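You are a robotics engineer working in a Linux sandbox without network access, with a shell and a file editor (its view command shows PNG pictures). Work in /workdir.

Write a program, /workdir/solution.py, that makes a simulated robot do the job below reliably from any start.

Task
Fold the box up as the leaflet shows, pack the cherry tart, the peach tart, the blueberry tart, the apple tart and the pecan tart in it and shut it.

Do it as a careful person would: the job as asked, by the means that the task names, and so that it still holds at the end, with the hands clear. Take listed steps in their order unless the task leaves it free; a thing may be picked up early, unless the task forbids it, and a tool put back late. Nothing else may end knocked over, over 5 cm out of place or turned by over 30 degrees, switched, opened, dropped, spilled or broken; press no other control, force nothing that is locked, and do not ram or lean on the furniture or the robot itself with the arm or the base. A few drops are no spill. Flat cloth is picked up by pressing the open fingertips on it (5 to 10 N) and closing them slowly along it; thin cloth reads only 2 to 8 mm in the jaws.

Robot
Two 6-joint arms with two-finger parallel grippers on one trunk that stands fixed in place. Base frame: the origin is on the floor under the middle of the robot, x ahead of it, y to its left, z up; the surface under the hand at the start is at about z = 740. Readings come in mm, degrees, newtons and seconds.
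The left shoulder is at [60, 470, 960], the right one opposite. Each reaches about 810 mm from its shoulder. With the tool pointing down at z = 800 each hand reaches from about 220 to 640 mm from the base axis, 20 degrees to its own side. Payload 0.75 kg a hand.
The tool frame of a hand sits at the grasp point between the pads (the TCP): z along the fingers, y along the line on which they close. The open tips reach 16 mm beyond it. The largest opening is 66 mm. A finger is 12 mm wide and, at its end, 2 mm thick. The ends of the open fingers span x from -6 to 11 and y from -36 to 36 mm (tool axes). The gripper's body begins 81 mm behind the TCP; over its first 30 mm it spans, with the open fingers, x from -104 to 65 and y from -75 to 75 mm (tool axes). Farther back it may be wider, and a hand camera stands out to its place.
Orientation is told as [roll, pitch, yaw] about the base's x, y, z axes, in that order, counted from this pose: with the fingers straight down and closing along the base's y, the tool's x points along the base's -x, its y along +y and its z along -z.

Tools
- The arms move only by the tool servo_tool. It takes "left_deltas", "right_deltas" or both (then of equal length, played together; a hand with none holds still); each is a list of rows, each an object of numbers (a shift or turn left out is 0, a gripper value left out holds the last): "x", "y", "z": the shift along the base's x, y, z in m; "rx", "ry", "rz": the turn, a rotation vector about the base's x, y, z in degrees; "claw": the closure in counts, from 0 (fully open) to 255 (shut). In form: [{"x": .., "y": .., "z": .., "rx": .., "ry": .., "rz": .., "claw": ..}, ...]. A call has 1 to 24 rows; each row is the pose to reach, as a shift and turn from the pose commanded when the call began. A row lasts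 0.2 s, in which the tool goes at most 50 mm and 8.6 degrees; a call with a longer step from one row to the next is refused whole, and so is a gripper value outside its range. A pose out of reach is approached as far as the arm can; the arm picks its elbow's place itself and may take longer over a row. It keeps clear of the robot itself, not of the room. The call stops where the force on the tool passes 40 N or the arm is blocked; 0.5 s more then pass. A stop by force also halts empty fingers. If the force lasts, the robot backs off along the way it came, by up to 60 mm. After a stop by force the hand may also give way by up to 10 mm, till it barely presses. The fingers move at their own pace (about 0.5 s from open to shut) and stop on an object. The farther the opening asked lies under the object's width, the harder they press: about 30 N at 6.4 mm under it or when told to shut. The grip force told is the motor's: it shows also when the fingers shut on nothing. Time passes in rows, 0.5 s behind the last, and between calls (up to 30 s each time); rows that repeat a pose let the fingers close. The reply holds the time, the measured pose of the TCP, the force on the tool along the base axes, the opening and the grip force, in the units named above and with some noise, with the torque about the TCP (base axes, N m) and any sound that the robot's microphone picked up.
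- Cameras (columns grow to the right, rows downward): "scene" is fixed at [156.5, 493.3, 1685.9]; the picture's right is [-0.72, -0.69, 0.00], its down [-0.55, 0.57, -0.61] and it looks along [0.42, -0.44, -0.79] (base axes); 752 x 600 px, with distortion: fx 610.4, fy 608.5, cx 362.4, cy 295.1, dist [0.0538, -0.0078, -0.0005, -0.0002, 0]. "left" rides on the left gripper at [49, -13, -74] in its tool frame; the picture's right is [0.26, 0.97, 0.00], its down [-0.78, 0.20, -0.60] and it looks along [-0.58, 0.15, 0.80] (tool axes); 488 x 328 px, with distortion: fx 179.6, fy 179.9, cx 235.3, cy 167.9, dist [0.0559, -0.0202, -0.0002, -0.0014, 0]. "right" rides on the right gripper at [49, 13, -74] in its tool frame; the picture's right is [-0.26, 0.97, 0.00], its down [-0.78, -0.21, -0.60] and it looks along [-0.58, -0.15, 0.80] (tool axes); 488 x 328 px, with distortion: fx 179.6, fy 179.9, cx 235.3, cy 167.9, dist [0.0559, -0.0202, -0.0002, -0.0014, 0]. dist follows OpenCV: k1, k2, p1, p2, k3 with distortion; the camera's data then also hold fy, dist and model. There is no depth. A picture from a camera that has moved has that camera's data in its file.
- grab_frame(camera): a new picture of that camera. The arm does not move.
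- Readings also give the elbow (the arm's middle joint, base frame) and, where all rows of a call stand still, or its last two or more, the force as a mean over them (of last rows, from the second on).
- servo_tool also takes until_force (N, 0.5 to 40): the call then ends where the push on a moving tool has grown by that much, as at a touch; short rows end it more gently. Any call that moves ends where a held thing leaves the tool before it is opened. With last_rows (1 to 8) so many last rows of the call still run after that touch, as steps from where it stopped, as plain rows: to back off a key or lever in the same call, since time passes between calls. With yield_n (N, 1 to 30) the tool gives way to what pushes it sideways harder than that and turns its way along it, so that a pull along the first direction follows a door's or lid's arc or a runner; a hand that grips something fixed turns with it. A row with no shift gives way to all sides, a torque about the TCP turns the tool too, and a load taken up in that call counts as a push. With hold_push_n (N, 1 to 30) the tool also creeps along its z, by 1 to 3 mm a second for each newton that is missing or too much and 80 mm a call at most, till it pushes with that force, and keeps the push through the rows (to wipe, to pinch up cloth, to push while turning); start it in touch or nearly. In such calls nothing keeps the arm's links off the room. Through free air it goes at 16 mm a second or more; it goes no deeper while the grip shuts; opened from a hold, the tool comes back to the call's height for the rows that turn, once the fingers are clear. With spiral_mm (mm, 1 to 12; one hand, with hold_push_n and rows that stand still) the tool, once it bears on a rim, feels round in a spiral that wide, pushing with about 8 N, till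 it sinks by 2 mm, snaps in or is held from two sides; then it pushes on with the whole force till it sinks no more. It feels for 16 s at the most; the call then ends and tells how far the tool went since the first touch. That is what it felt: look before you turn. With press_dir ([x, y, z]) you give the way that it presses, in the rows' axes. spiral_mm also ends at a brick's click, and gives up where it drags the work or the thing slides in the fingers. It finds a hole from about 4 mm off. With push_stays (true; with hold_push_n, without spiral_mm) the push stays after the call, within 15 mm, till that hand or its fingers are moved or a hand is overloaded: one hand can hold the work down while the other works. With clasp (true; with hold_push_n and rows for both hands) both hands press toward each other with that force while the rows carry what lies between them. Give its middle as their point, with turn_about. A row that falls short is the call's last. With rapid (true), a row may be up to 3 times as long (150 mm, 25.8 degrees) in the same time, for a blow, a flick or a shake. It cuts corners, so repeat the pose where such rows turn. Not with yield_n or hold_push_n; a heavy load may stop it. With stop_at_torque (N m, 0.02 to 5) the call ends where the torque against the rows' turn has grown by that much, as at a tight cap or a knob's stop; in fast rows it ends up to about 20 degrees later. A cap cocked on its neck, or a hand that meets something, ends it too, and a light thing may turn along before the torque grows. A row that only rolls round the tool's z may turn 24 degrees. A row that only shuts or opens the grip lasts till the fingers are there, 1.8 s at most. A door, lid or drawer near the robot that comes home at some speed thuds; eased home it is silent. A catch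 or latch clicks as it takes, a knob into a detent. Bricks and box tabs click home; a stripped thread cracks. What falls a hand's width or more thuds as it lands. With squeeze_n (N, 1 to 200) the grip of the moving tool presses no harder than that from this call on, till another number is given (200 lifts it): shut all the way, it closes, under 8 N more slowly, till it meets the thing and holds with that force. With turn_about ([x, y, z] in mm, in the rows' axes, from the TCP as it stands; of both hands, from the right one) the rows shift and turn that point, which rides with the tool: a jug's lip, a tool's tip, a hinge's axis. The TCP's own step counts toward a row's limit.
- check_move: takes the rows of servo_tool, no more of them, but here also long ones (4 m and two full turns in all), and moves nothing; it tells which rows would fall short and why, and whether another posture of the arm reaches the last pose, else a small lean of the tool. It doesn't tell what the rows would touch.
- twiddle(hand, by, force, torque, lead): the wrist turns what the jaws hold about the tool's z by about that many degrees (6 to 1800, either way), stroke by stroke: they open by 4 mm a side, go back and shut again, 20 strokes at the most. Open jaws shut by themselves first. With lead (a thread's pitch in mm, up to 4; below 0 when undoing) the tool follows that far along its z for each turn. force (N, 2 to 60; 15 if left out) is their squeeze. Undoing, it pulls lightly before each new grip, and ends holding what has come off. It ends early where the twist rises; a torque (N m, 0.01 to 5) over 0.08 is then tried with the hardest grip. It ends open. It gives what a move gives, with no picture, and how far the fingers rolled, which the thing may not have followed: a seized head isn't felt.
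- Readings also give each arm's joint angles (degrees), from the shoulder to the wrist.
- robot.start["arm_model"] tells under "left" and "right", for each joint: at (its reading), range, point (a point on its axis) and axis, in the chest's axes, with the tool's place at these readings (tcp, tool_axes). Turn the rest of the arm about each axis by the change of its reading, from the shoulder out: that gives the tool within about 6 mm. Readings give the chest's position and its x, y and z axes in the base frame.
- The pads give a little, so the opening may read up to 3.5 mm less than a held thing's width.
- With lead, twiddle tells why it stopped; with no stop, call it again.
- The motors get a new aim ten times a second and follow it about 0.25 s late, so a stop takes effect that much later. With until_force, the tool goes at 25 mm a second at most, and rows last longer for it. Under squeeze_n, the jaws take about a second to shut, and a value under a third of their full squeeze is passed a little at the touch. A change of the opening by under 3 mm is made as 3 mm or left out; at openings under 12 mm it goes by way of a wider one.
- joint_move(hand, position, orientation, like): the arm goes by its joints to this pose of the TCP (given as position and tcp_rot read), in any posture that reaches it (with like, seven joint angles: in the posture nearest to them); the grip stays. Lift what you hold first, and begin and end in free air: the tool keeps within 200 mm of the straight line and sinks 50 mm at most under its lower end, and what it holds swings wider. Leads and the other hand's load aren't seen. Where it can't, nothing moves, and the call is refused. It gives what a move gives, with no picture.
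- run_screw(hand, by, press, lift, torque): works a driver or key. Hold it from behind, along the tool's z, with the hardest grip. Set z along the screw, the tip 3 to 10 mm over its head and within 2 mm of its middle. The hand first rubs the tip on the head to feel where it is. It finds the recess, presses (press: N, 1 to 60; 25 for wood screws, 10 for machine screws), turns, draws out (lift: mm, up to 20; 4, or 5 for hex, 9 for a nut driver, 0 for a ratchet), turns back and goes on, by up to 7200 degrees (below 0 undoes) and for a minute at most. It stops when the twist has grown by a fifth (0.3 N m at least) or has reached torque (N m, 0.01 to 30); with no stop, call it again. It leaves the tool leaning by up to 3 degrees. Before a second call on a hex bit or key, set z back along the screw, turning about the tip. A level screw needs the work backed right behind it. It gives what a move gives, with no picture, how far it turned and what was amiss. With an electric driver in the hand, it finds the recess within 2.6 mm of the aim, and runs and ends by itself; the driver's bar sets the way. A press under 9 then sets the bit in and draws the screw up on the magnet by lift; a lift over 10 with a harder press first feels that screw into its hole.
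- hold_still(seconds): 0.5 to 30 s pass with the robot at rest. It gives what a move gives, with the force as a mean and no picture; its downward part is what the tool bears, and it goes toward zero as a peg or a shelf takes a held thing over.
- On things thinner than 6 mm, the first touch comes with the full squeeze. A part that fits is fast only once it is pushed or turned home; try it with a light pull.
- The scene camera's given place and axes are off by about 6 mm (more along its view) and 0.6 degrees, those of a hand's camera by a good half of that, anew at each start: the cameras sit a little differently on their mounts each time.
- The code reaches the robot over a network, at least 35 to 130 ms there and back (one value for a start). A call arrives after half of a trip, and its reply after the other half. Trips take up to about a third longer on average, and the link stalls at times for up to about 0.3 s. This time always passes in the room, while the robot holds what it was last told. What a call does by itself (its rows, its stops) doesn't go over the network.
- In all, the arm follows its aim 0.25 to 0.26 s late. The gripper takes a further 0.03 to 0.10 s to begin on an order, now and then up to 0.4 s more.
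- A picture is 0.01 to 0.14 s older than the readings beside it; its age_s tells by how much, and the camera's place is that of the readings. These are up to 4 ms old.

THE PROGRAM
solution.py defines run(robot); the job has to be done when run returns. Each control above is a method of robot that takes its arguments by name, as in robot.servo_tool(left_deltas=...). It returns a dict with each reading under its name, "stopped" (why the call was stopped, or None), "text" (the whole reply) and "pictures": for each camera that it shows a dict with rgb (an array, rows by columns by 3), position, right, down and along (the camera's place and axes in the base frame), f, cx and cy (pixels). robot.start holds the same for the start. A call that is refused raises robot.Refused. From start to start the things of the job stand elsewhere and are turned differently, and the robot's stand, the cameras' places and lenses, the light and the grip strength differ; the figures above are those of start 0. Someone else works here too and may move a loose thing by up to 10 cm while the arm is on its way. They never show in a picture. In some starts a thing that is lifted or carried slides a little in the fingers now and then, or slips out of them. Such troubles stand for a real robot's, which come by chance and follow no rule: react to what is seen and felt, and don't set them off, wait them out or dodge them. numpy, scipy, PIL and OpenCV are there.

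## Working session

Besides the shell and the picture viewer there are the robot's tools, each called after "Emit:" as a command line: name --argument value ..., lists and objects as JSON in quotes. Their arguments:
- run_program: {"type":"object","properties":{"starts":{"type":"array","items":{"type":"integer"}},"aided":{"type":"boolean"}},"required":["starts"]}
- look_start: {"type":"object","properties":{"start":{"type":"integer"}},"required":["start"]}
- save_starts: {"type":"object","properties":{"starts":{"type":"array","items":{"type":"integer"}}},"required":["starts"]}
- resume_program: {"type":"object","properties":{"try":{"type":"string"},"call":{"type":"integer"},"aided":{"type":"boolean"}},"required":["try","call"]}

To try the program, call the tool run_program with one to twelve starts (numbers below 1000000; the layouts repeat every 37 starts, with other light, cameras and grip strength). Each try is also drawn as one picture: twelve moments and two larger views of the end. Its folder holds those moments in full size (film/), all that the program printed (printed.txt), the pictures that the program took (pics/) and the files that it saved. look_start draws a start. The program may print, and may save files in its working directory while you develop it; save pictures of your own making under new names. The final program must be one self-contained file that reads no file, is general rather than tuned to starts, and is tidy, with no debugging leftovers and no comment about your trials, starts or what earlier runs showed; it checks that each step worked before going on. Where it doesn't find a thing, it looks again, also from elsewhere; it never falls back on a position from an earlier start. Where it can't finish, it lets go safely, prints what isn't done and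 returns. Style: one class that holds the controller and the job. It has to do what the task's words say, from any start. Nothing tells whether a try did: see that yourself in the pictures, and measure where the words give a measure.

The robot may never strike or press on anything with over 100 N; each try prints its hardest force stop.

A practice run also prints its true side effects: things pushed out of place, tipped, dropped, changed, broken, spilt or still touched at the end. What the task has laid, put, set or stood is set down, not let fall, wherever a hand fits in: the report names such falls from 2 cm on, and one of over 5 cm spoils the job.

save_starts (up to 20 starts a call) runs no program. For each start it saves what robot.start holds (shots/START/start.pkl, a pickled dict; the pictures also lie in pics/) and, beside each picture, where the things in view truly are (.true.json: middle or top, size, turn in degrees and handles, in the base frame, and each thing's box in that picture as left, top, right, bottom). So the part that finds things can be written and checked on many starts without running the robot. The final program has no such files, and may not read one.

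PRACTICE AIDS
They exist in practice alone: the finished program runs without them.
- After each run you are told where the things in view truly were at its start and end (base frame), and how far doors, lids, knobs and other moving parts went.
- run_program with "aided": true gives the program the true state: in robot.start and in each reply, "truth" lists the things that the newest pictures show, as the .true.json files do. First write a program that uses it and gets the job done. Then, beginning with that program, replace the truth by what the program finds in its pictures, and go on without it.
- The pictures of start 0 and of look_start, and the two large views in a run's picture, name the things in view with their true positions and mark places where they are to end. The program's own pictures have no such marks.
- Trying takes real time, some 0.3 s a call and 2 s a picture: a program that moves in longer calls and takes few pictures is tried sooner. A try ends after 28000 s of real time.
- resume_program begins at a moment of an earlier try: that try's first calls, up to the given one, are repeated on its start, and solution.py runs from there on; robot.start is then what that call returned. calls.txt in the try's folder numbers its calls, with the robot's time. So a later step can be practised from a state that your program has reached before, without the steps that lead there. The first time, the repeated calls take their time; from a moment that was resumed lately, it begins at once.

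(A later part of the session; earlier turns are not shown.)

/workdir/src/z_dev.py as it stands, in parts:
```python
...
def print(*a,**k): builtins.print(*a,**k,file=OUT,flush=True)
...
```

Emit:
run_program --starts '[1,7,9,13,15,17,27,30]' --aided true

```text
start 1: the program ran to its end; ended at 1220 s after 701 calls; force stops 0; side effects: none; picture: runs/064_start1/film.png
truly, at the start (base frame, mm): box middle [390.0, 73.0, 741.0], turned 147.0 degrees; cherry tart middle [405.0, -430.0, 760.0], turned -38.0 degrees; box inside top [389.0, 71.0, 743.0], turned 147.0 degrees; peach tart middle [465.0, -362.0, 760.0], turned 2.0 degrees; blueberry tart middle [518.0, -289.0, 760.0], turned 42.0 degrees; apple tart middle [466.0, 507.0, 760.0], turned 6.0 degrees; pecan tart middle [553.0, 473.0, 760.0], turned 46.0 degrees; box left lid wing middle [346.0, -186.0, 741.0], turned to 0.0 degrees (shut 90.0, open 0.0); box left back ear middle [420.0, -91.0, 741.0], turned to 0.0 degrees (shut 90.0, open 0.0); box lid middle [260.0, -125.0, 741.0], turned to 0.0 degrees (shut 90.0, open 0.0); box back wall middle [323.0, -28.0, 741.0], turned to -0.0 degrees (shut 90.0, open 0.0); box lid flap middle [199.0, -217.0, 741.0], turned to 0.0 degrees (shut 90.0, open 0.0); box right side middle [293.0, 136.0, 741.0], turned to 0.0 degrees (shut 90.0, open 0.0); cooling board middle [463.0, -360.0, 745.0], turned -38.0 degrees; box right front ear middle [361.0, 238.0, 741.0], turned to -0.0 degrees (shut 90.0, open 0.0); box left side middle [486.0, 9.0, 741.0], turned to 0.0 degrees (shut 90.0, open 0.0)
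truly, at the end (base frame, mm): box wall top middle [401.0, 194.0, 790.0], turned to 88.4 degrees (shut 90.0, open 0.0); box front wall middle [401.0, 198.0, 766.0], turned to 89.4 degrees (shut 90.0, open 0.0); cooling board middle [463.0, -360.0, 745.0], turned -38.0 degrees; box lid flap middle [401.0, 186.0, 766.0], turned to 86.1 degrees (shut 90.0, open 0.0); box lid middle [401.0, 94.0, 788.0], turned to 93.6 degrees (shut 90.0, open 0.0); cooling board middle [509.0, 490.0, 745.0], turned -114.0 degrees; box right lid wing middle [315.0, 97.0, 769.0], turned to 94.7 degrees (shut 90.0, open 0.0); box right side middle [309.0, 101.0, 766.0], turned to 89.4 degrees (shut 90.0, open 0.0); box left side middle [493.0, 100.0, 766.0], turned to 89.9 degrees (shut 90.0, open 0.0); box back wall middle [400.0, 3.0, 766.0], turned to 87.5 degrees (shut 90.0, open 0.0)
truly, parts that move: box left lid wing turns from 90 (shut) to 0 (open) degrees: 0 at the start, 0 to 153.9 on the way, 91.4 at the end; box left back ear turns from 90 (shut) to 0 (open) degrees: 0 at the start, -61.1 to 149.6 on the way, 89.4 at the end; box lid turns from 90 (shut) to 0 (open) degrees: 0 at the start, -3.9 to 93.6 on the way, 93.6 at the end; box back wall turns from 90 (shut) to 0 (open) degrees: -0 at the start, -0.6 to 90.5 on the way, 87.5 at the end; box lid flap turns from 90 (shut) to 0 (open) degrees: 0 at the start, -3.5 to 116.1 on the way, 86.1 at the end; box right side turns from 90 (shut) to 0 (open) degrees: 0 at the start, 0 to 149.1 on the way, 89.4 at the end; box right front ear turns from 90 (shut) to 0 (open) degrees: -0 at the start, -39.2 to 148.4 on the way, 89.6 at the end; box left side turns from 90 (shut) to 0 (open) degrees: 0 at the start, 0 to 155.5 on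 the way, 89.9 at the end

start 7: the program ran to its end; ended at 1261 s after 710 calls; force stops 1, the hardest at 40 N; side effects: none; picture: runs/064_start7/film.png
truly, at the start (base frame, mm): box middle [464.0, -21.0, 741.0], turned -175.0 degrees; cherry tart middle [274.0, -467.0, 760.0], turned -120.0 degrees; box inside top [464.0, -23.0, 743.0], turned -175.0 degrees; peach tart middle [350.0, -516.0, 760.0], turned -80.0 degrees; blueberry tart middle [430.0, -558.0, 760.0], turned -40.0 degrees; apple tart middle [498.0, 374.0, 760.0], turned -79.0 degrees; pecan tart middle [471.0, 284.0, 760.0], turned -39.0 degrees; box right lid wing middle [379.0, -269.0, 741.0], turned to 0.0 degrees (shut 90.0, open 0.0); box right front ear middle [338.0, 91.0, 741.0], turned to -0.0 degrees (shut 90.0, open 0.0); box lid flap middle [494.0, -367.0, 741.0], turned to 0.0 degrees (shut 90.0, open 0.0); box lid middle [484.0, -256.0, 741.0], turned to 0.0 degrees (shut 90.0, open 0.0); box right side middle [348.0, -31.0, 741.0], turned to 0.0 degrees (shut 90.0, open 0.0); cooling board middle [351.0, -514.0, 745.0], turned -120.0 degrees; box right back ear middle [359.0, -151.0, 741.0], turned to 0.0 degrees (shut 90.0, open 0.0); box front wall middle [453.0, 99.0, 741.0], turned to -0.0 degrees (shut 90.0, open 0.0); box wall top middle [451.0, 126.0, 741.0], turned to -0.0 degrees (shut 90.0, open 0.0)
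truly, at the end (base frame, mm): box inside top [399.0, 16.0, 743.0], turned -179.0 degrees; cooling board middle [485.0, 329.0, 745.0], turned 161.0 degrees; box wall top middle [398.0, 111.0, 790.0], turned to 85.5 degrees (shut 90.0, open 0.0); cooling board middle [351.0, -514.0, 745.0], turned -120.0 degrees; box front wall middle [397.0, 115.0, 766.0], turned to 89.4 degrees (shut 90.0, open 0.0); box inner wall middle [398.0, 108.0, 766.0], turned to 93.6 degrees (shut 90.0, open 0.0); box lid flap middle [398.0, 103.0, 767.0], turned to 86.3 degrees (shut 90.0, open 0.0); box back wall middle [400.0, -80.0, 766.0], turned to 87.4 degrees (shut 90.0, open 0.0); box lid middle [399.0, 11.0, 788.0], turned to 93.4 degrees (shut 90.0, open 0.0); box right side middle [307.0, 17.0, 766.0], turned to 89.3 degrees (shut 90.0, open 0.0); box right lid wing middle [312.0, 13.0, 769.0], turned to 90.7 degrees (shut 90.0, open 0.0); box left side middle [490.0, 19.0, 766.0], turned to 90.1 degrees (shut 90.0, open 0.0)
truly, parts that move: box right lid wing turns from 90 (shut) to 0 (open) degrees: 0 at the start, 0 to 159.9 on the way, 90.7 at the end; box right front ear turns from 90 (shut) to 0 (open) degrees: -0 at the start, -49.3 to 148.2 on the way, 89.6 at the end; box lid flap turns from 90 (shut) to 0 (open) degrees: 0 at the start, -7.4 to 115 on the way, 86.3 at the end; box lid turns from 90 (shut) to 0 (open) degrees: 0 at the start, -3.5 to 93.4 on the way, 93.4 at the end; box right side turns from 90 (shut) to 0 (open) degrees: 0 at the start, 0 to 151.8 on the way, 89.3 at the end; box right back ear turns from 90 (shut) to 0 (open) degrees: 0 at the start, -48.9 to 149.3 on the way, 89.4 at the end; box front wall turns from 90 (shut) to 0 (open)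 degrees: -0 at the start, -0 to 90.5 on the way, 89.4 at the end; box wall top turns from 90 (shut) to 0 (open) degrees: -0 at the start, -0 to 97.4 on the way, 85.5 at the end

start 9: the program ran to its end; ended at 1086 s after 669 calls; force stops 0; side effects: none; picture: runs/064_start9/film.png
truly, at the start (base frame, mm): box middle [414.0, -105.0, 741.0], turned 15.0 degrees; cherry tart middle [547.0, -506.0, 760.0], turned -44.0 degrees; box inside top [414.0, -103.0, 743.0], turned 15.0 degrees; peach tart middle [614.0, -445.0, 760.0], turned -4.0 degrees; blueberry tart middle [674.0, -378.0, 760.0], turned 36.0 degrees; apple tart middle [378.0, 399.0, 760.0], turned 37.0 degrees; pecan tart middle [471.0, 414.0, 760.0], turned 77.0 degrees; box left front ear middle [333.0, -252.0, 741.0], turned to -0.0 degrees (shut 90.0, open 0.0); box inner wall middle [458.0, -274.0, 741.0], turned to 0.0 degrees (shut 90.0, open 0.0); box wall top middle [452.0, -248.0, 741.0], turned to -0.0 degrees (shut 90.0, open 0.0); box front wall middle [445.0, -222.0, 741.0], turned to -0.0 degrees (shut 90.0, open 0.0); box left side middle [302.0, -134.0, 741.0], turned to 0.0 degrees (shut 90.0, open 0.0); box left lid wing middle [252.0, 100.0, 741.0], turned to 0.0 degrees (shut 90.0, open 0.0); box lid middle [355.0, 124.0, 741.0], turned to 0.0 degrees (shut 90.0, open 0.0); box right front ear middle [557.0, -194.0, 741.0], turned to -0.0 degrees (shut 90.0, open 0.0); box left back ear middle [272.0, -18.0, 741.0], turned to 0.0 degrees (shut 90.0, open 0.0)
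truly, at the end (base frame, mm): box middle [406.0, -22.0, 741.0], turned -1.0 degrees; cherry tart middle [406.0, -23.0, 753.0], turned 49.0 degrees; box inside top [406.0, -21.0, 743.0], turned -1.0 degrees; blueberry tart middle [444.0, -73.0, 753.0], turned 116.0 degrees; apple tart middle [367.0, 27.0, 753.0], turned -41.0 degrees; pecan tart middle [444.0, 25.0, 753.0], turned -8.0 degrees; cooling board middle [424.0, 407.0, 745.0], turned -83.0 degrees; box wall top middle [404.0, -116.0, 790.0], turned to 87.9 degrees (shut 90.0, open 0.0); box front wall middle [404.0, -119.0, 766.0], turned to 89.4 degrees (shut 90.0, open 0.0); box inner wall middle [404.0, -112.0, 766.0], turned to 91.3 degrees (shut 90.0, open 0.0); box lid flap middle [404.0, -108.0, 767.0], turned to 86.3 degrees (shut 90.0, open 0.0); box right front ear middle [466.0, -117.0, 765.0], turned to 89.6 degrees (shut 90.0, open 0.0); box back wall middle [408.0, 75.0, 766.0], turned to 87.4 degrees (shut 90.0, open 0.0); box left back ear middle [343.0, 72.0, 766.0], turned to 89.4 degrees (shut 90.0, open 0.0); cooling board middle [612.0, -444.0, 745.0], turned -44.0 degrees; box right back ear middle [472.0, 70.0, 765.0], turned to 89.4 degrees (shut 90.0, open 0.0)
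truly, parts that move: box left front ear turns from 90 (shut) to 0 (open) degrees: -0 at the start, -28.2 to 145.4 on the way, 89.6 at the end; box inner wall turns from 90 (shut) to 0 (open) degrees: 0 at the start, 0 to 109.1 on the way, 91.3 at the end; box wall top turns from 90 (shut) to 0 (open) degrees: -0 at the start, -0 to 97.6 on the way, 87.9 at the end; box front wall turns from 90 (shut) to 0 (open) degrees: -0 at the start, -0 to 90.5 on the way, 89.4 at the end; box left side turns from 90 (shut) to 0 (open) degrees: 0 at the start, 0 to 146.3 on the way, 89.5 at the end; box left lid wing turns from 90 (shut) to 0 (open) degrees: 0 at the start, 0 to 159.3 on the way, 94.8 at the end; box lid turns from 90 (shut) to 0 (open) degrees: 0 at the start, -4.6 to 93.4 on the way, 93.4 at the end; box right front ear turns from 90 (shut) to 0 (open) degrees: -0 at the start, -46.3 to 149.8 on the way, 89.6 at the end

start 13: the program ran to its end; ended at 1145 s after 676 calls; force stops 0; side effects: none; picture: runs/064_start13/film.png
truly, at the start (base frame, mm): box middle [397.0, -151.0, 741.0], turned 148.0 degrees; cherry tart middle [539.0, -484.0, 760.0], turned 140.0 degrees; box inside top [396.0, -153.0, 743.0], turned 148.0 degrees; peach tart middle [477.0, -551.0, 760.0], turned -180.0 degrees; blueberry tart middle [423.0, -622.0, 760.0], turned -140.0 degrees; apple tart middle [453.0, 340.0, 760.0], turned -133.0 degrees; pecan tart middle [364.0, 309.0, 760.0], turned -93.0 degrees; box left back ear middle [431.0, -315.0, 741.0], turned to 0.0 degrees (shut 90.0, open 0.0); box left lid wing middle [359.0, -410.0, 741.0], turned to 0.0 degrees (shut 90.0, open 0.0); box back wall middle [333.0, -254.0, 741.0], turned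 to -0.0 degrees (shut 90.0, open 0.0); box lid middle [271.0, -351.0, 741.0], turned to -0.0 degrees (shut 90.0, open 0.0); box left side middle [495.0, -213.0, 741.0], turned to 0.0 degrees (shut 90.0, open 0.0); box right front ear middle [365.0, 14.0, 741.0], turned to -0.0 degrees (shut 90.0, open 0.0); box lid flap middle [212.0, -445.0, 741.0], turned to 0.0 degrees (shut 90.0, open 0.0); box right lid wing middle [180.0, -298.0, 741.0], turned to 0.0 degrees (shut 90.0, open 0.0); box right back ear middle [235.0, -192.0, 741.0], turned to 0.0 degrees (shut 90.0, open 0.0)
truly, at the end (base frame, mm): box middle [397.0, 22.0, 741.0], turned -179.0 degrees; box inside top [397.0, 20.0, 743.0], turned -179.0 degrees; cooling board middle [408.0, 325.0, 745.0], turned 107.0 degrees; box wall top middle [395.0, 115.0, 790.0], turned to 88.5 degrees (shut 90.0, open 0.0); box front wall middle [395.0, 119.0, 766.0], turned to 89.4 degrees (shut 90.0, open 0.0); box lid flap middle [395.0, 107.0, 765.0], turned to 85.8 degrees (shut 90.0, open 0.0); box back wall middle [398.0, -76.0, 766.0], turned to 87.5 degrees (shut 90.0, open 0.0); box right back ear middle [334.0, -73.0, 766.0], turned to 89.5 degrees (shut 90.0, open 0.0); cooling board middle [480.0, -553.0, 745.0], turned 140.0 degrees; box lid middle [397.0, 15.0, 787.0], turned to 93.9 degrees (shut 90.0, open 0.0); box right side middle [305.0, 20.0, 766.0], turned to 89.4 degrees (shut 90.0, open 0.0); box right lid wing middle [312.0, 16.0, 768.0], turned to 95.5 degrees (shut 90.0, open 0.0); box left side middle [488.0, 23.0, 766.0], turned to 90.2 degrees (shut 90.0, open 0.0); leaflet middle [777.0, -223.0, 873.0], turned -102.0 degrees
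truly, parts that move: box left back ear turns from 90 (shut) to 0 (open) degrees: 0 at the start, -47.5 to 151.6 on the way, 89.4 at the end; box left lid wing turns from 90 (shut) to 0 (open) degrees: 0 at the start, 0 to 153.8 on the way, 87.9 at the end; box back wall turns from 90 (shut) to 0 (open) degrees: -0 at the start, -0.6 to 90.5 on the way, 87.5 at the end; box lid turns from 90 (shut) to 0 (open) degrees: -0 at the start, -2 to 93.9 on the way, 93.9 at the end; box left side turns from 90 (shut) to 0 (open) degrees: 0 at the start, 0 to 151.6 on the way, 90.2 at the end; box right front ear turns from 90 (shut) to 0 (open) degrees: -0 at the start, -32.9 to 150.6 on the way, 89.6 at the end; box lid flap turns from 90 (shut) to 0 (open) degrees: 0 at the start, -4.2 to 121.4 on the way, 85.8 at the end; box right lid wing turns from 90 (shut) to 0 (open) degrees: 0 at the start, -0.1 to 162 on the way, 95.5 at the end

start 15: the program ran to its end; ended at 1151 s after 656 calls; force stops 0; side effects: none; picture: runs/064_start15/film.png
truly, at the start (base frame, mm): box middle [430.0, 179.0, 741.0], turned 178.0 degrees; cherry tart middle [499.0, -377.0, 760.0], turned 67.0 degrees; box inside top [430.0, 177.0, 743.0], turned 178.0 degrees; peach tart middle [418.0, -337.0, 760.0], turned 107.0 degrees; blueberry tart middle [333.0, -306.0, 760.0], turned 147.0 degrees; apple tart middle [433.0, 583.0, 760.0], turned -87.0 degrees; pecan tart middle [393.0, 498.0, 760.0], turned -47.0 degrees; box right lid wing middle [318.0, -58.0, 741.0], turned to 0.0 degrees (shut 90.0, open 0.0); box lid middle [424.0, -57.0, 741.0], turned to 0.0 degrees (shut 90.0, open 0.0); box lid flap middle [421.0, -168.0, 741.0], turned to 0.0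 degrees (shut 90.0, open 0.0); box right back ear middle [312.0, 62.0, 741.0], turned to 0.0 degrees (shut 90.0, open 0.0); box back wall middle [427.0, 58.0, 741.0], turned to -0.0 degrees (shut 90.0, open 0.0); box left lid wing middle [530.0, -64.0, 741.0], turned to 0.0 degrees (shut 90.0, open 0.0); box right side middle [315.0, 182.0, 741.0], turned to 0.0 degrees (shut 90.0, open 0.0); box right front ear middle [318.0, 304.0, 741.0], turned to -0.0 degrees (shut 90.0, open 0.0); box front wall middle [434.0, 300.0, 741.0], turned to -0.0 degrees (shut 90.0, open 0.0)
truly, at the end (base frame, mm): box inside top [398.0, 99.0, 743.0], turned -179.0 degrees; box wall top middle [396.0, 195.0, 790.0], turned to 85.5 degrees (shut 90.0, open 0.0); cooling board middle [417.0, -340.0, 745.0], turned 67.0 degrees; box front wall middle [396.0, 198.0, 766.0], turned to 89.4 degrees (shut 90.0, open 0.0); box inner wall middle [396.0, 191.0, 766.0], turned to 93.7 degrees (shut 90.0, open 0.0); box lid flap middle [396.0, 186.0, 763.0], turned to 85.2 degrees (shut 90.0, open 0.0); box lid middle [398.0, 94.0, 786.0], turned to 94.5 degrees (shut 90.0, open 0.0); cooling board middle [413.0, 541.0, 745.0], turned 153.0 degrees; box right side middle [307.0, 99.0, 766.0], turned to 89.6 degrees (shut 90.0, open 0.0); box right lid wing middle [313.0, 95.0, 767.0], turned to 94.9 degrees (shut 90.0, open 0.0); box left side middle [490.0, 103.0, 766.0], turned to 90.0 degrees (shut 90.0, open 0.0); box back wall middle [400.0, 4.0, 766.0], turned to 87.5 degrees (shut 90.0, open 0.0)
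truly, parts that move: box right lid wing turns from 90 (shut) to 0 (open) degrees: 0 at the start, 0 to 159.9 on the way, 94.9 at the end; box lid turns from 90 (shut) to 0 (open) degrees: 0 at the start, -5.8 to 94.6 on the way, 94.5 at the end; box lid flap turns from 90 (shut) to 0 (open) degrees: 0 at the start, -6.9 to 108.2 on the way, 85.2 at the end; box right back ear turns from 90 (shut) to 0 (open) degrees: 0 at the start, -42.7 to 148.5 on the way, 89.5 at the end; box back wall turns from 90 (shut) to 0 (open) degrees: -0 at the start, -0.6 to 90.5 on the way, 87.5 at the end; box left lid wing turns from 90 (shut) to 0 (open) degrees: 0 at the start, 0 to 152.7 on the way, 88.6 at the end; box right side turns from 90 (shut) to 0 (open) degrees: 0 at the start, 0 to 150.1 on the way, 89.6 at the end; box right front ear turns from 90 (shut) to 0 (open) degrees: -0 at the start, -43.2 to 146.2 on the way, 89.6 at the end

start 17: the program ran to its end; ended at 1135 s after 669 calls; force stops 0; side effects: none; picture: runs/064_start17/film.png
truly, at the start (base frame, mm): box middle [464.0, 57.0, 741.0], turned -172.0 degrees; cherry tart middle [587.0, -413.0, 760.0], turned 120.0 degrees; box inside top [464.0, 56.0, 743.0], turned -172.0 degrees; peach tart middle [506.0, -453.0, 760.0], turned 160.0 degrees; blueberry tart middle [430.0, -501.0, 760.0], turned -160.0 degrees; apple tart middle [487.0, 356.0, 760.0], turned 130.0 degrees; pecan tart middle [467.0, 448.0, 760.0], turned 170.0 degrees; box right lid wing middle [393.0, -194.0, 741.0], turned to 0.0 degrees (shut 90.0, open 0.0); box lid middle [497.0, -176.0, 741.0], turned to 0.0 degrees (shut 90.0, open 0.0); box lid flap middle [513.0, -286.0, 741.0], turned to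 0.0 degrees (shut 90.0, open 0.0); box right side middle [350.0, 41.0, 741.0], turned to 0.0 degrees (shut 90.0, open 0.0); box right back ear middle [367.0, -78.0, 741.0], turned to 0.0 degrees (shut 90.0, open 0.0); box right front ear middle [333.0, 163.0, 741.0], turned to -0.0 degrees (shut 90.0, open 0.0); box back wall middle [481.0, -62.0, 741.0], turned to -0.0 degrees (shut 90.0, open 0.0); box left lid wing middle [602.0, -165.0, 741.0], turned to 0.0 degrees (shut 90.0, open 0.0); box front wall middle [447.0, 177.0, 741.0], turned to -0.0 degrees (shut 90.0, open 0.0)
truly, at the end (base frame, mm): box inside top [399.0, 15.0, 743.0], turned -179.0 degrees; cooling board middle [477.0, 402.0, 745.0], turned 10.0 degrees; box wall top middle [398.0, 110.0, 789.0], turned to 90.8 degrees (shut 90.0, open 0.0); cooling board middle [507.0, -456.0, 745.0], turned 120.0 degrees; box front wall middle [398.0, 113.0, 766.0], turned to 89.4 degrees (shut 90.0, open 0.0); box inner wall middle [398.0, 106.0, 766.0], turned to 88.3 degrees (shut 90.0, open 0.0); box lid flap middle [398.0, 102.0, 765.0], turned to 85.6 degrees (shut 90.0, open 0.0); box back wall middle [400.0, -81.0, 766.0], turned to 87.5 degrees (shut 90.0, open 0.0); box lid middle [399.0, 9.0, 787.0], turned to 94.1 degrees (shut 90.0, open 0.0); box right side middle [308.0, 15.0, 766.0], turned to 89.8 degrees (shut 90.0, open 0.0); box right lid wing middle [314.0, 11.0, 768.0], turned to 96.0 degrees (shut 90.0, open 0.0); box left side middle [491.0, 17.0, 766.0], turned to 89.9 degrees (shut 90.0, open 0.0)
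truly, parts that move: box right lid wing turns from 90 (shut) to 0 (open) degrees: 0 at the start, 0 to 160.9 on the way, 96 at the end; box lid turns from 90 (shut) to 0 (open) degrees: 0 at the start, -3.8 to 94.1 on the way, 94.1 at the end; box lid flap turns from 90 (shut) to 0 (open) degrees: 0 at the start, -5.9 to 118.6 on the way, 85.6 at the end; box right side turns from 90 (shut) to 0 (open) degrees: 0 at the start, -2.8 to 152.3 on the way, 89.8 at the end; box right back ear turns from 90 (shut) to 0 (open) degrees: 0 at the start, -50.8 to 148.4 on the way, 89.4 at the end; box right front ear turns from 90 (shut) to 0 (open) degrees: -0 at the start, -51.2 to 150.3 on the way, 89.6 at the end; box back wall turns from 90 (shut) to 0 (open) degrees: -0 at the start, -0 to 90.5 on the way, 87.5 at the end; box left lid wing turns from 90 (shut) to 0 (open) degrees: 0 at the start, 0 to 157.4 on the way, 87.8 at the end

start 27: the program ran to its end; ended at 1260 s after 757 calls; force stops 1, the hardest at 40 N; side effects: none; picture: runs/064_start27/film.png
truly, at the start (base frame, mm): box middle [376.0, 97.0, 741.0], turned 153.0 degrees; cherry tart middle [307.0, -379.0, 760.0], turned -100.0 degrees; box inside top [375.0, 95.0, 743.0], turned 153.0 degrees; peach tart middle [395.0, -399.0, 760.0], turned -60.0 degrees; blueberry tart middle [484.0, -410.0, 760.0], turned -20.0 degrees; apple tart middle [439.0, 479.0, 760.0], turned -125.0 degrees; pecan tart middle [355.0, 436.0, 760.0], turned -85.0 degrees; box left lid wing middle [363.0, -165.0, 741.0], turned to 0.0 degrees (shut 90.0, open 0.0); box front wall middle [430.0, 205.0, 741.0], turned to -0.0 degrees (shut 90.0, open 0.0); box right front ear middle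 [328.0, 258.0, 741.0], turned to -0.0 degrees (shut 90.0, open 0.0); box wall top middle [443.0, 229.0, 741.0], turned to -0.0 degrees (shut 90.0, open 0.0); box right side middle [273.0, 149.0, 741.0], turned to 0.0 degrees (shut 90.0, open 0.0); box inner wall middle [455.0, 253.0, 741.0], turned to 0.0 degrees (shut 90.0, open 0.0); box left back ear middle [425.0, -63.0, 741.0], turned to 0.0 degrees (shut 90.0, open 0.0); box lid middle [270.0, -114.0, 741.0], turned to 0.0 degrees (shut 90.0, open 0.0); box left front ear middle [534.0, 154.0, 741.0], turned to -0.0 degrees (shut 90.0, open 0.0)
truly, at the end (base frame, mm): box inside top [396.0, 23.0, 743.0], turned -178.0 degrees; cooling board middle [395.0, -396.0, 745.0], turned -100.0 degrees; cooling board middle [397.0, 458.0, 745.0], turned 115.0 degrees; box wall top middle [394.0, 118.0, 790.0], turned to 88.1 degrees (shut 90.0, open 0.0); box front wall middle [393.0, 121.0, 766.0], turned to 89.4 degrees (shut 90.0, open 0.0); box inner wall middle [394.0, 114.0, 766.0], turned to 91.0 degrees (shut 90.0, open 0.0); box lid flap middle [394.0, 110.0, 768.0], turned to 86.6 degrees (shut 90.0, open 0.0); box back wall middle [399.0, -73.0, 766.0], turned to 87.4 degrees (shut 90.0, open 0.0); box lid middle [396.0, 17.0, 789.0], turned to 93.0 degrees (shut 90.0, open 0.0); box right lid wing middle [311.0, 18.0, 770.0], turned to 94.2 degrees (shut 90.0, open 0.0); box right side middle [305.0, 22.0, 766.0], turned to 89.6 degrees (shut 90.0, open 0.0); box left side middle [488.0, 27.0, 766.0], turned to 90.0 degrees (shut 90.0, open 0.0)
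truly, parts that move: box left lid wing turns from 90 (shut) to 0 (open) degrees: 0 at the start, -0.2 to 172 on the way, 88 at the end; box front wall turns from 90 (shut) to 0 (open) degrees: -0 at the start, -0 to 90.5 on the way, 89.4 at the end; box right front ear turns from 90 (shut) to 0 (open) degrees: -0 at the start, -39.9 to 144.8 on the way, 89.6 at the end; box wall top turns from 90 (shut) to 0 (open) degrees: -0 at the start, -0 to 97.6 on the way, 88.1 at the end; box right side turns from 90 (shut) to 0 (open) degrees: 0 at the start, 0 to 149.2 on the way, 89.6 at the end; box inner wall turns from 90 (shut) to 0 (open) degrees: 0 at the start, 0 to 109.9 on the way, 91 at the end; box left back ear turns from 90 (shut) to 0 (open) degrees: 0 at the start, -54.9 to 151.8 on the way, 89.4 at the end; box lid turns from 90 (shut) to 0 (open) degrees: 0 at the start, -3.5 to 93 on the way, 93 at the end

start 30: the program ran to its end; ended at 1087 s after 625 calls; force stops 0; side effects: none; picture: runs/064_start30/film.png
truly, at the start (base frame, mm): box middle [389.0, -100.0, 741.0], turned 0.0 degrees; cherry tart middle [343.0, -477.0, 760.0], turned -97.0 degrees; box inside top [389.0, -98.0, 743.0], turned 0.0 degrees; peach tart middle [432.0, -493.0, 760.0], turned -57.0 degrees; blueberry tart middle [522.0, -500.0, 760.0], turned -17.0 degrees; apple tart middle [404.0, 372.0, 760.0], turned -136.0 degrees; pecan tart middle [314.0, 345.0, 760.0], turned -96.0 degrees; cooling board middle [432.0, -490.0, 745.0], turned -97.0 degrees; box inner wall middle [387.0, -275.0, 741.0], turned to 0.0 degrees (shut 90.0, open 0.0); box wall top middle [388.0, -248.0, 741.0], turned to -0.0 degrees (shut 90.0, open 0.0); box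 back wall middle [390.0, 21.0, 741.0], turned to -0.0 degrees (shut 90.0, open 0.0); box left back ear middle [274.0, 21.0, 741.0], turned to 0.0 degrees (shut 90.0, open 0.0); box lid middle [391.0, 136.0, 741.0], turned to 0.0 degrees (shut 90.0, open 0.0); box front wall middle [388.0, -221.0, 741.0], turned to -0.0 degrees (shut 90.0, open 0.0); box left lid wing middle [285.0, 141.0, 741.0], turned to 0.0 degrees (shut 90.0, open 0.0); box right front ear middle [503.0, -223.0, 741.0], turned to -0.0 degrees (shut 90.0, open 0.0)
truly, at the end (base frame, mm): box middle [395.0, -43.0, 741.0], turned 0.0 degrees; cherry tart middle [395.0, -42.0, 753.0], turned -35.0 degrees; box inside top [395.0, -42.0, 743.0], turned 0.0 degrees; peach tart middle [356.0, -93.0, 753.0], turned 35.0 degrees; blueberry tart middle [433.0, -89.0, 753.0], turned 77.0 degrees; apple tart middle [356.0, 7.0, 753.0], turned 148.0 degrees; pecan tart middle [435.0, 7.0, 753.0], turned -130.0 degrees; cooling board middle [359.0, 359.0, 745.0], turned 104.0 degrees; box wall top middle [395.0, -137.0, 790.0], turned to 86.2 degrees (shut 90.0, open 0.0); box front wall middle [395.0, -140.0, 766.0], turned to 89.4 degrees (shut 90.0, open 0.0); box inner wall middle [395.0, -133.0, 766.0], turned to 93.0 degrees (shut 90.0, open 0.0); box lid flap middle [395.0, -129.0, 768.0], turned to 86.5 degrees (shut 90.0, open 0.0); cooling board middle [432.0, -490.0, 745.0], turned -97.0 degrees; box right front ear middle [458.0, -137.0, 766.0], turned to 89.6 degrees (shut 90.0, open 0.0); box lid middle [395.0, -36.0, 788.0], turned to 93.2 degrees (shut 90.0, open 0.0); box back wall middle [396.0, 54.0, 766.0], turned to 87.4 degrees (shut 90.0, open 0.0)
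truly, parts that move: box inner wall turns from 90 (shut) to 0 (open) degrees: 0 at the start, 0 to 109.8 on the way, 93 at the end; box wall top turns from 90 (shut) to 0 (open) degrees: -0 at the start, -0 to 97.4 on the way, 86.2 at the end; box back wall turns from 90 (shut) to 0 (open) degrees: -0 at the start, -0.3 to 90.5 on the way, 87.4 at the end; box left back ear turns from 90 (shut) to 0 (open) degrees: 0 at the start, -41.6 to 148.1 on the way, 89.4 at the end; box lid turns from 90 (shut) to 0 (open) degrees: 0 at the start, -2.2 to 93.2 on the way, 93.2 at the end; box front wall turns from 90 (shut) to 0 (open) degrees: -0 at the start, -0 to 90.5 on the way, 89.4 at the end; box left lid wing turns from 90 (shut) to 0 (open) degrees: 0 at the start, 0 to 159.2 on the way, 93.6 at the end; box right front ear turns from 90 (shut) to 0 (open) degrees: -0 at the start, -66 to 152 on the way, 89.6 at the end
```

```bash
cd /workdir; cp -r src old/src2; cat > tools/ev.py <<'E'
"ev.py run : the events of each start"
import sys,glob,re
for d in sorted(glob.glob('/workdir/runs/'+sys.argv[1]+'*')):
    T=open(d+'/out.txt').read().split('\n');print('##',d.split('/')[-1],T[-2],'in box:',sum('in box [' in l for l in T),'clicks',sum('click' in l for l in T),'lifts',sum('lift_ear]' in l and 'FE' in l for l in T),'wings',*re.findall(r'inspect\].*W[+-]=(\d+)','\n'.join(T)),'slides',sum('slide_tray]' in l for l in T))
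    for l in T:
        w=re.search(r'was\((\S+) (\S+) (\S+)\)',l);big=w and (max(abs(float(w[1])),abs(float(w[2])))>13 or abs(float(w[3]))>5)
        bad=[m for m in re.findall(r' ([\w+-]+)=(-?\d+)/(-?\d+)',l) if abs(int(m[1])-int(m[2]))>6 and m[0]!='inner']
        if re.search(r'FAIL|Trying|EXPECT|Not done|EXC|tilt',l) or '!' in l and not re.search('squeeze_wing.*left the tool|click',l) or big or bad: print('  ',l[:150])
E
python3 tools/ev.py 064
```

```text
## 064_start1 time 1219.9 calls 701 in box: 5 clicks 1 lifts 2 wings 94 90 slides 3
   [69 l inspect] 0.96  was(8 -7 13) true(-2 2 -0)
   [328 r fold_ear] 0.57 FAIL was(0 0 0) true(-1 3 -0) BE-=87/87
   [488 r take] 0.59 FAIL was(0 0 0) true(0 2 -0) inner=102/90 back=33/33 lid=-1
   Trying to fold a wing of the lid: the right hand cannot reach its place [   3.   26.  103.   59.   70. -179.]command:677.
## 064_start13 time 1145.1 calls 676 in box: 5 clicks 1 lifts 2 wings 96 87 slides 3
   [71 l inspect] 0.95  was(17 -16 10) true(-3 -2 0)
   [508 r inspect] 0.84  was(-15 8 -0) true(-2 -3 0) inner=102/90 back=33/35 lid=2/-0 W-=87
## 064_start15 time 1150.6 calls 656 in box: 5 clicks 1 lifts 2 wings 95 88 slides 3
   [149 l overfold_side] 0.84  was(-6 0 -2) true(2 -2 -0) S-=91/93 FE-=1/-34 BE-=-33/-34
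   [155 l slide_blank] 0.95  was(-1 -1 -0) true(2 -1 -0) FE-=1/-34
   [162 r slide_blank] 0.98  was(0 -1 0) true(2 -2 -0) FE-=1/-34
   [178 r hold] 0.93  was(0 -0 -0) true(2 -3 0) FE-=2/-34
   [233 l overfold_side] 0.80  was(2 -2 2) true(2 -3 -0) S+=90/89 FE+=-3/-15 BE+=-21/-22
   [240 l slide_blank] 0.94  was(-1 -2 -0) true(2 -2 -0) FE-=3/-34 FE+=-3/-15
   [247 r slide_blank] 0.95  was(-0 -1 0) true(2 -2 -0) FE-=3/-34 FE+=-3/-15
   [259 l inspect] 0.91  was(1 -1 0) true(1 -2 -0) FE+=-2/-15
   [264 r hold] 0.85  was(0 0 0) true(2 -2 -0) FE-=3/-34 FE+=-2/-15
   [270 l fold_ear] 0.84  was(0 -2 0) true(3 -3 0) FE-=2/-34
   [280 l fold_ear] 0.86  was(0 0 0) true(2 -3 0) FE+=-5/-15
      !352 lock_front:1213 stopped in row 10 (left hand): the held thing left the tool; the comma
   [646 l inspect] 0.94  was(-2 16 -1) true(0 -4 -0) inner=102/94 back=89/88 lid=93/94
## 064_start17 time 1134.8 calls 669 in box: 5 clicks 1 lifts 2 wings 95 85 87 slides 3
   [69 l inspect] 0.97  was(19 -1 -3) true(2 4 -1)
   [149 l overfold_side] 0.82  was(-5 1 -3) true(3 3 -0) S-=92/93 FE-=-9/-33 BE-=-32/-33
   [155 l slide_blank] 0.91  was(-2 -1 -0) true(2 4 -0) FE-=-9/-33
   [162 r slide_blank] 0.96  was(0 -2 0) true(2 3 -0) FE-=-9/-33
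   [174 l inspect] 0.91  was(-6 1 -2) true(2 4 -0) FE-=-9/-33
   [178 r hold] 0.91  was(1 -0 -0) true(3 3 -0) FE-=-9/-33
   [253 r slide_blank] 0.94  was(-0 -0 0) true(2 4 -0) FE-=-9/-33
   [270 r hold] 0.90  was(-0 -1 0) true(2 3 -0) FE-=-9/-33
   [276 l fold_ear] 0.87  was(1 1 -0) true(2 4 -0) FE-=-9/-33
## 064_start27 time 1260.0 calls 757 in box: 5 clicks 1 lifts 3 wings 92 88 slides 3
   [69 l inspect] 0.91  was(5 5 16) true(7 -2 1)
   [91 l inspect] 0.90  was(9 -1 6) true(6 -3 1)
      !186 overfold_side:1125 stopped in row 13 (right hand): the force on the tool passed its limit
   Trying to raise a side: the left hand was stopped.
   [197 l inspect] 0.81  was(-46 -12 -7) true(7 -3 1) S-=61/61 FE-=11/9 BE-=48/0
   [200 l slide_blank] 0.98  was(-1 0 0) true(6 -2 1) BE-=48/0
   [206 r slide_blank] 0.94  was(0 -2 -0) true(6 -4 1) BE-=48/0
   [218 l inspect] 0.92  was(-5 -4 -0) true(6 -3 1) BE-=48/0
   [222 r hold] 0.92  was(-1 -1 0) true(5 -4 1) BE-=48/0
   [228 l overfold_side] 0.93  was(2 0 0) true(8 -3 1) BE-=48/0
   [406 r fold_ear] 0.58 FAIL was(0 0 0) true(8 -2 1) BE+=87/86
   [729 l tuck_flap] 0.87  was(1 2 -0) true(8 -2 1) lid=62/59 BE+=82/90
## 064_start30 time 1086.6 calls 625 in box: 5 clicks 1 lifts 2 wings 93 87 slides 3
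## 064_start7 time 1260.6 calls 710 in box: 5 clicks 1 lifts 2 wings 89 85 86 slides 3
   [69 l inspect] 0.98  was(21 -0 -2) true(4 5 0)
      !147 overfold_side:1125 stopped in row 11 (right hand): the force on the tool passed its limit
   Trying to raise a side: the left hand was stopped.
   [158 l inspect] 0.96  was(-38 -10 -6) true(4 4 -0) S-=63/63 FE-=11/10 BE-=-0/0
   [197 l overfold_side] 0.82  was(-2 0 -1) true(5 4 0) S-=94/95 FE-=-8/-40 BE-=-39/-40
   [203 l slide_blank] 0.92  was(-1 1 -0) true(4 4 0) FE-=-8/-40
   [210 r slide_blank] 0.95  was(-2 -1 -0) true(2 3 0) FE-=-8/-40
   [226 r hold] 0.93  was(-0 -1 -0) true(4 4 -0) FE-=-8/-40
   [288 l slide_blank] 0.89  was(-2 -1 -0) true(4 4 0) FE-=-8/-40
   [295 r slide_blank] 0.91  was(-1 -2 0) true(3 3 -0) FE-=-8/-40
   [318 l fold_ear] 0.86  was(2 1 0) true(4 4 -0) FE-=-7/-40
## 064_start9 time 1086.2 calls 669 in box: 5 clicks 1 lifts 2 wings 93 86 slides 3
   [69 r inspect] 0.97  was(-15 10 -9) true(2 -2 -0)
   [171 r overfold_side] 0.73  was(4 0 1) true(2 -1 -0) S+=89/90 FE+=-8/-17 BE+=-21/-22
```

```bash
cd /workdir; ls; wc -l src/*.py; cat tools/mk.sh
```

```text
dev
old
pics
runs
shots
solution.py
src
start0
tools
v
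  186 src/a_head.py
  330 src/a_vision.py
   79 src/a_wtarts.py
   22 src/a_zclass.py
  237 src/b_motion.py
   84 src/d_look.py
  420 src/f_steps.py
   85 src/g_pack.py
   64 src/h_shut.py
   61 src/j_job.py
   87 src/z_dev.py
 1655 total
#!/bin/bash
# mk.sh [dev/state.py ...] : build with the dev harness
cd /workdir; cat src/[a-y]_*.py src/z_dev.py "$@" | sed "s/hand cannot reach its place')/hand cannot reach its place ' + str(asked.round()) + where())/" > solution.py; python3 -m pyflakes solution.py 2>/dev/null | head
```

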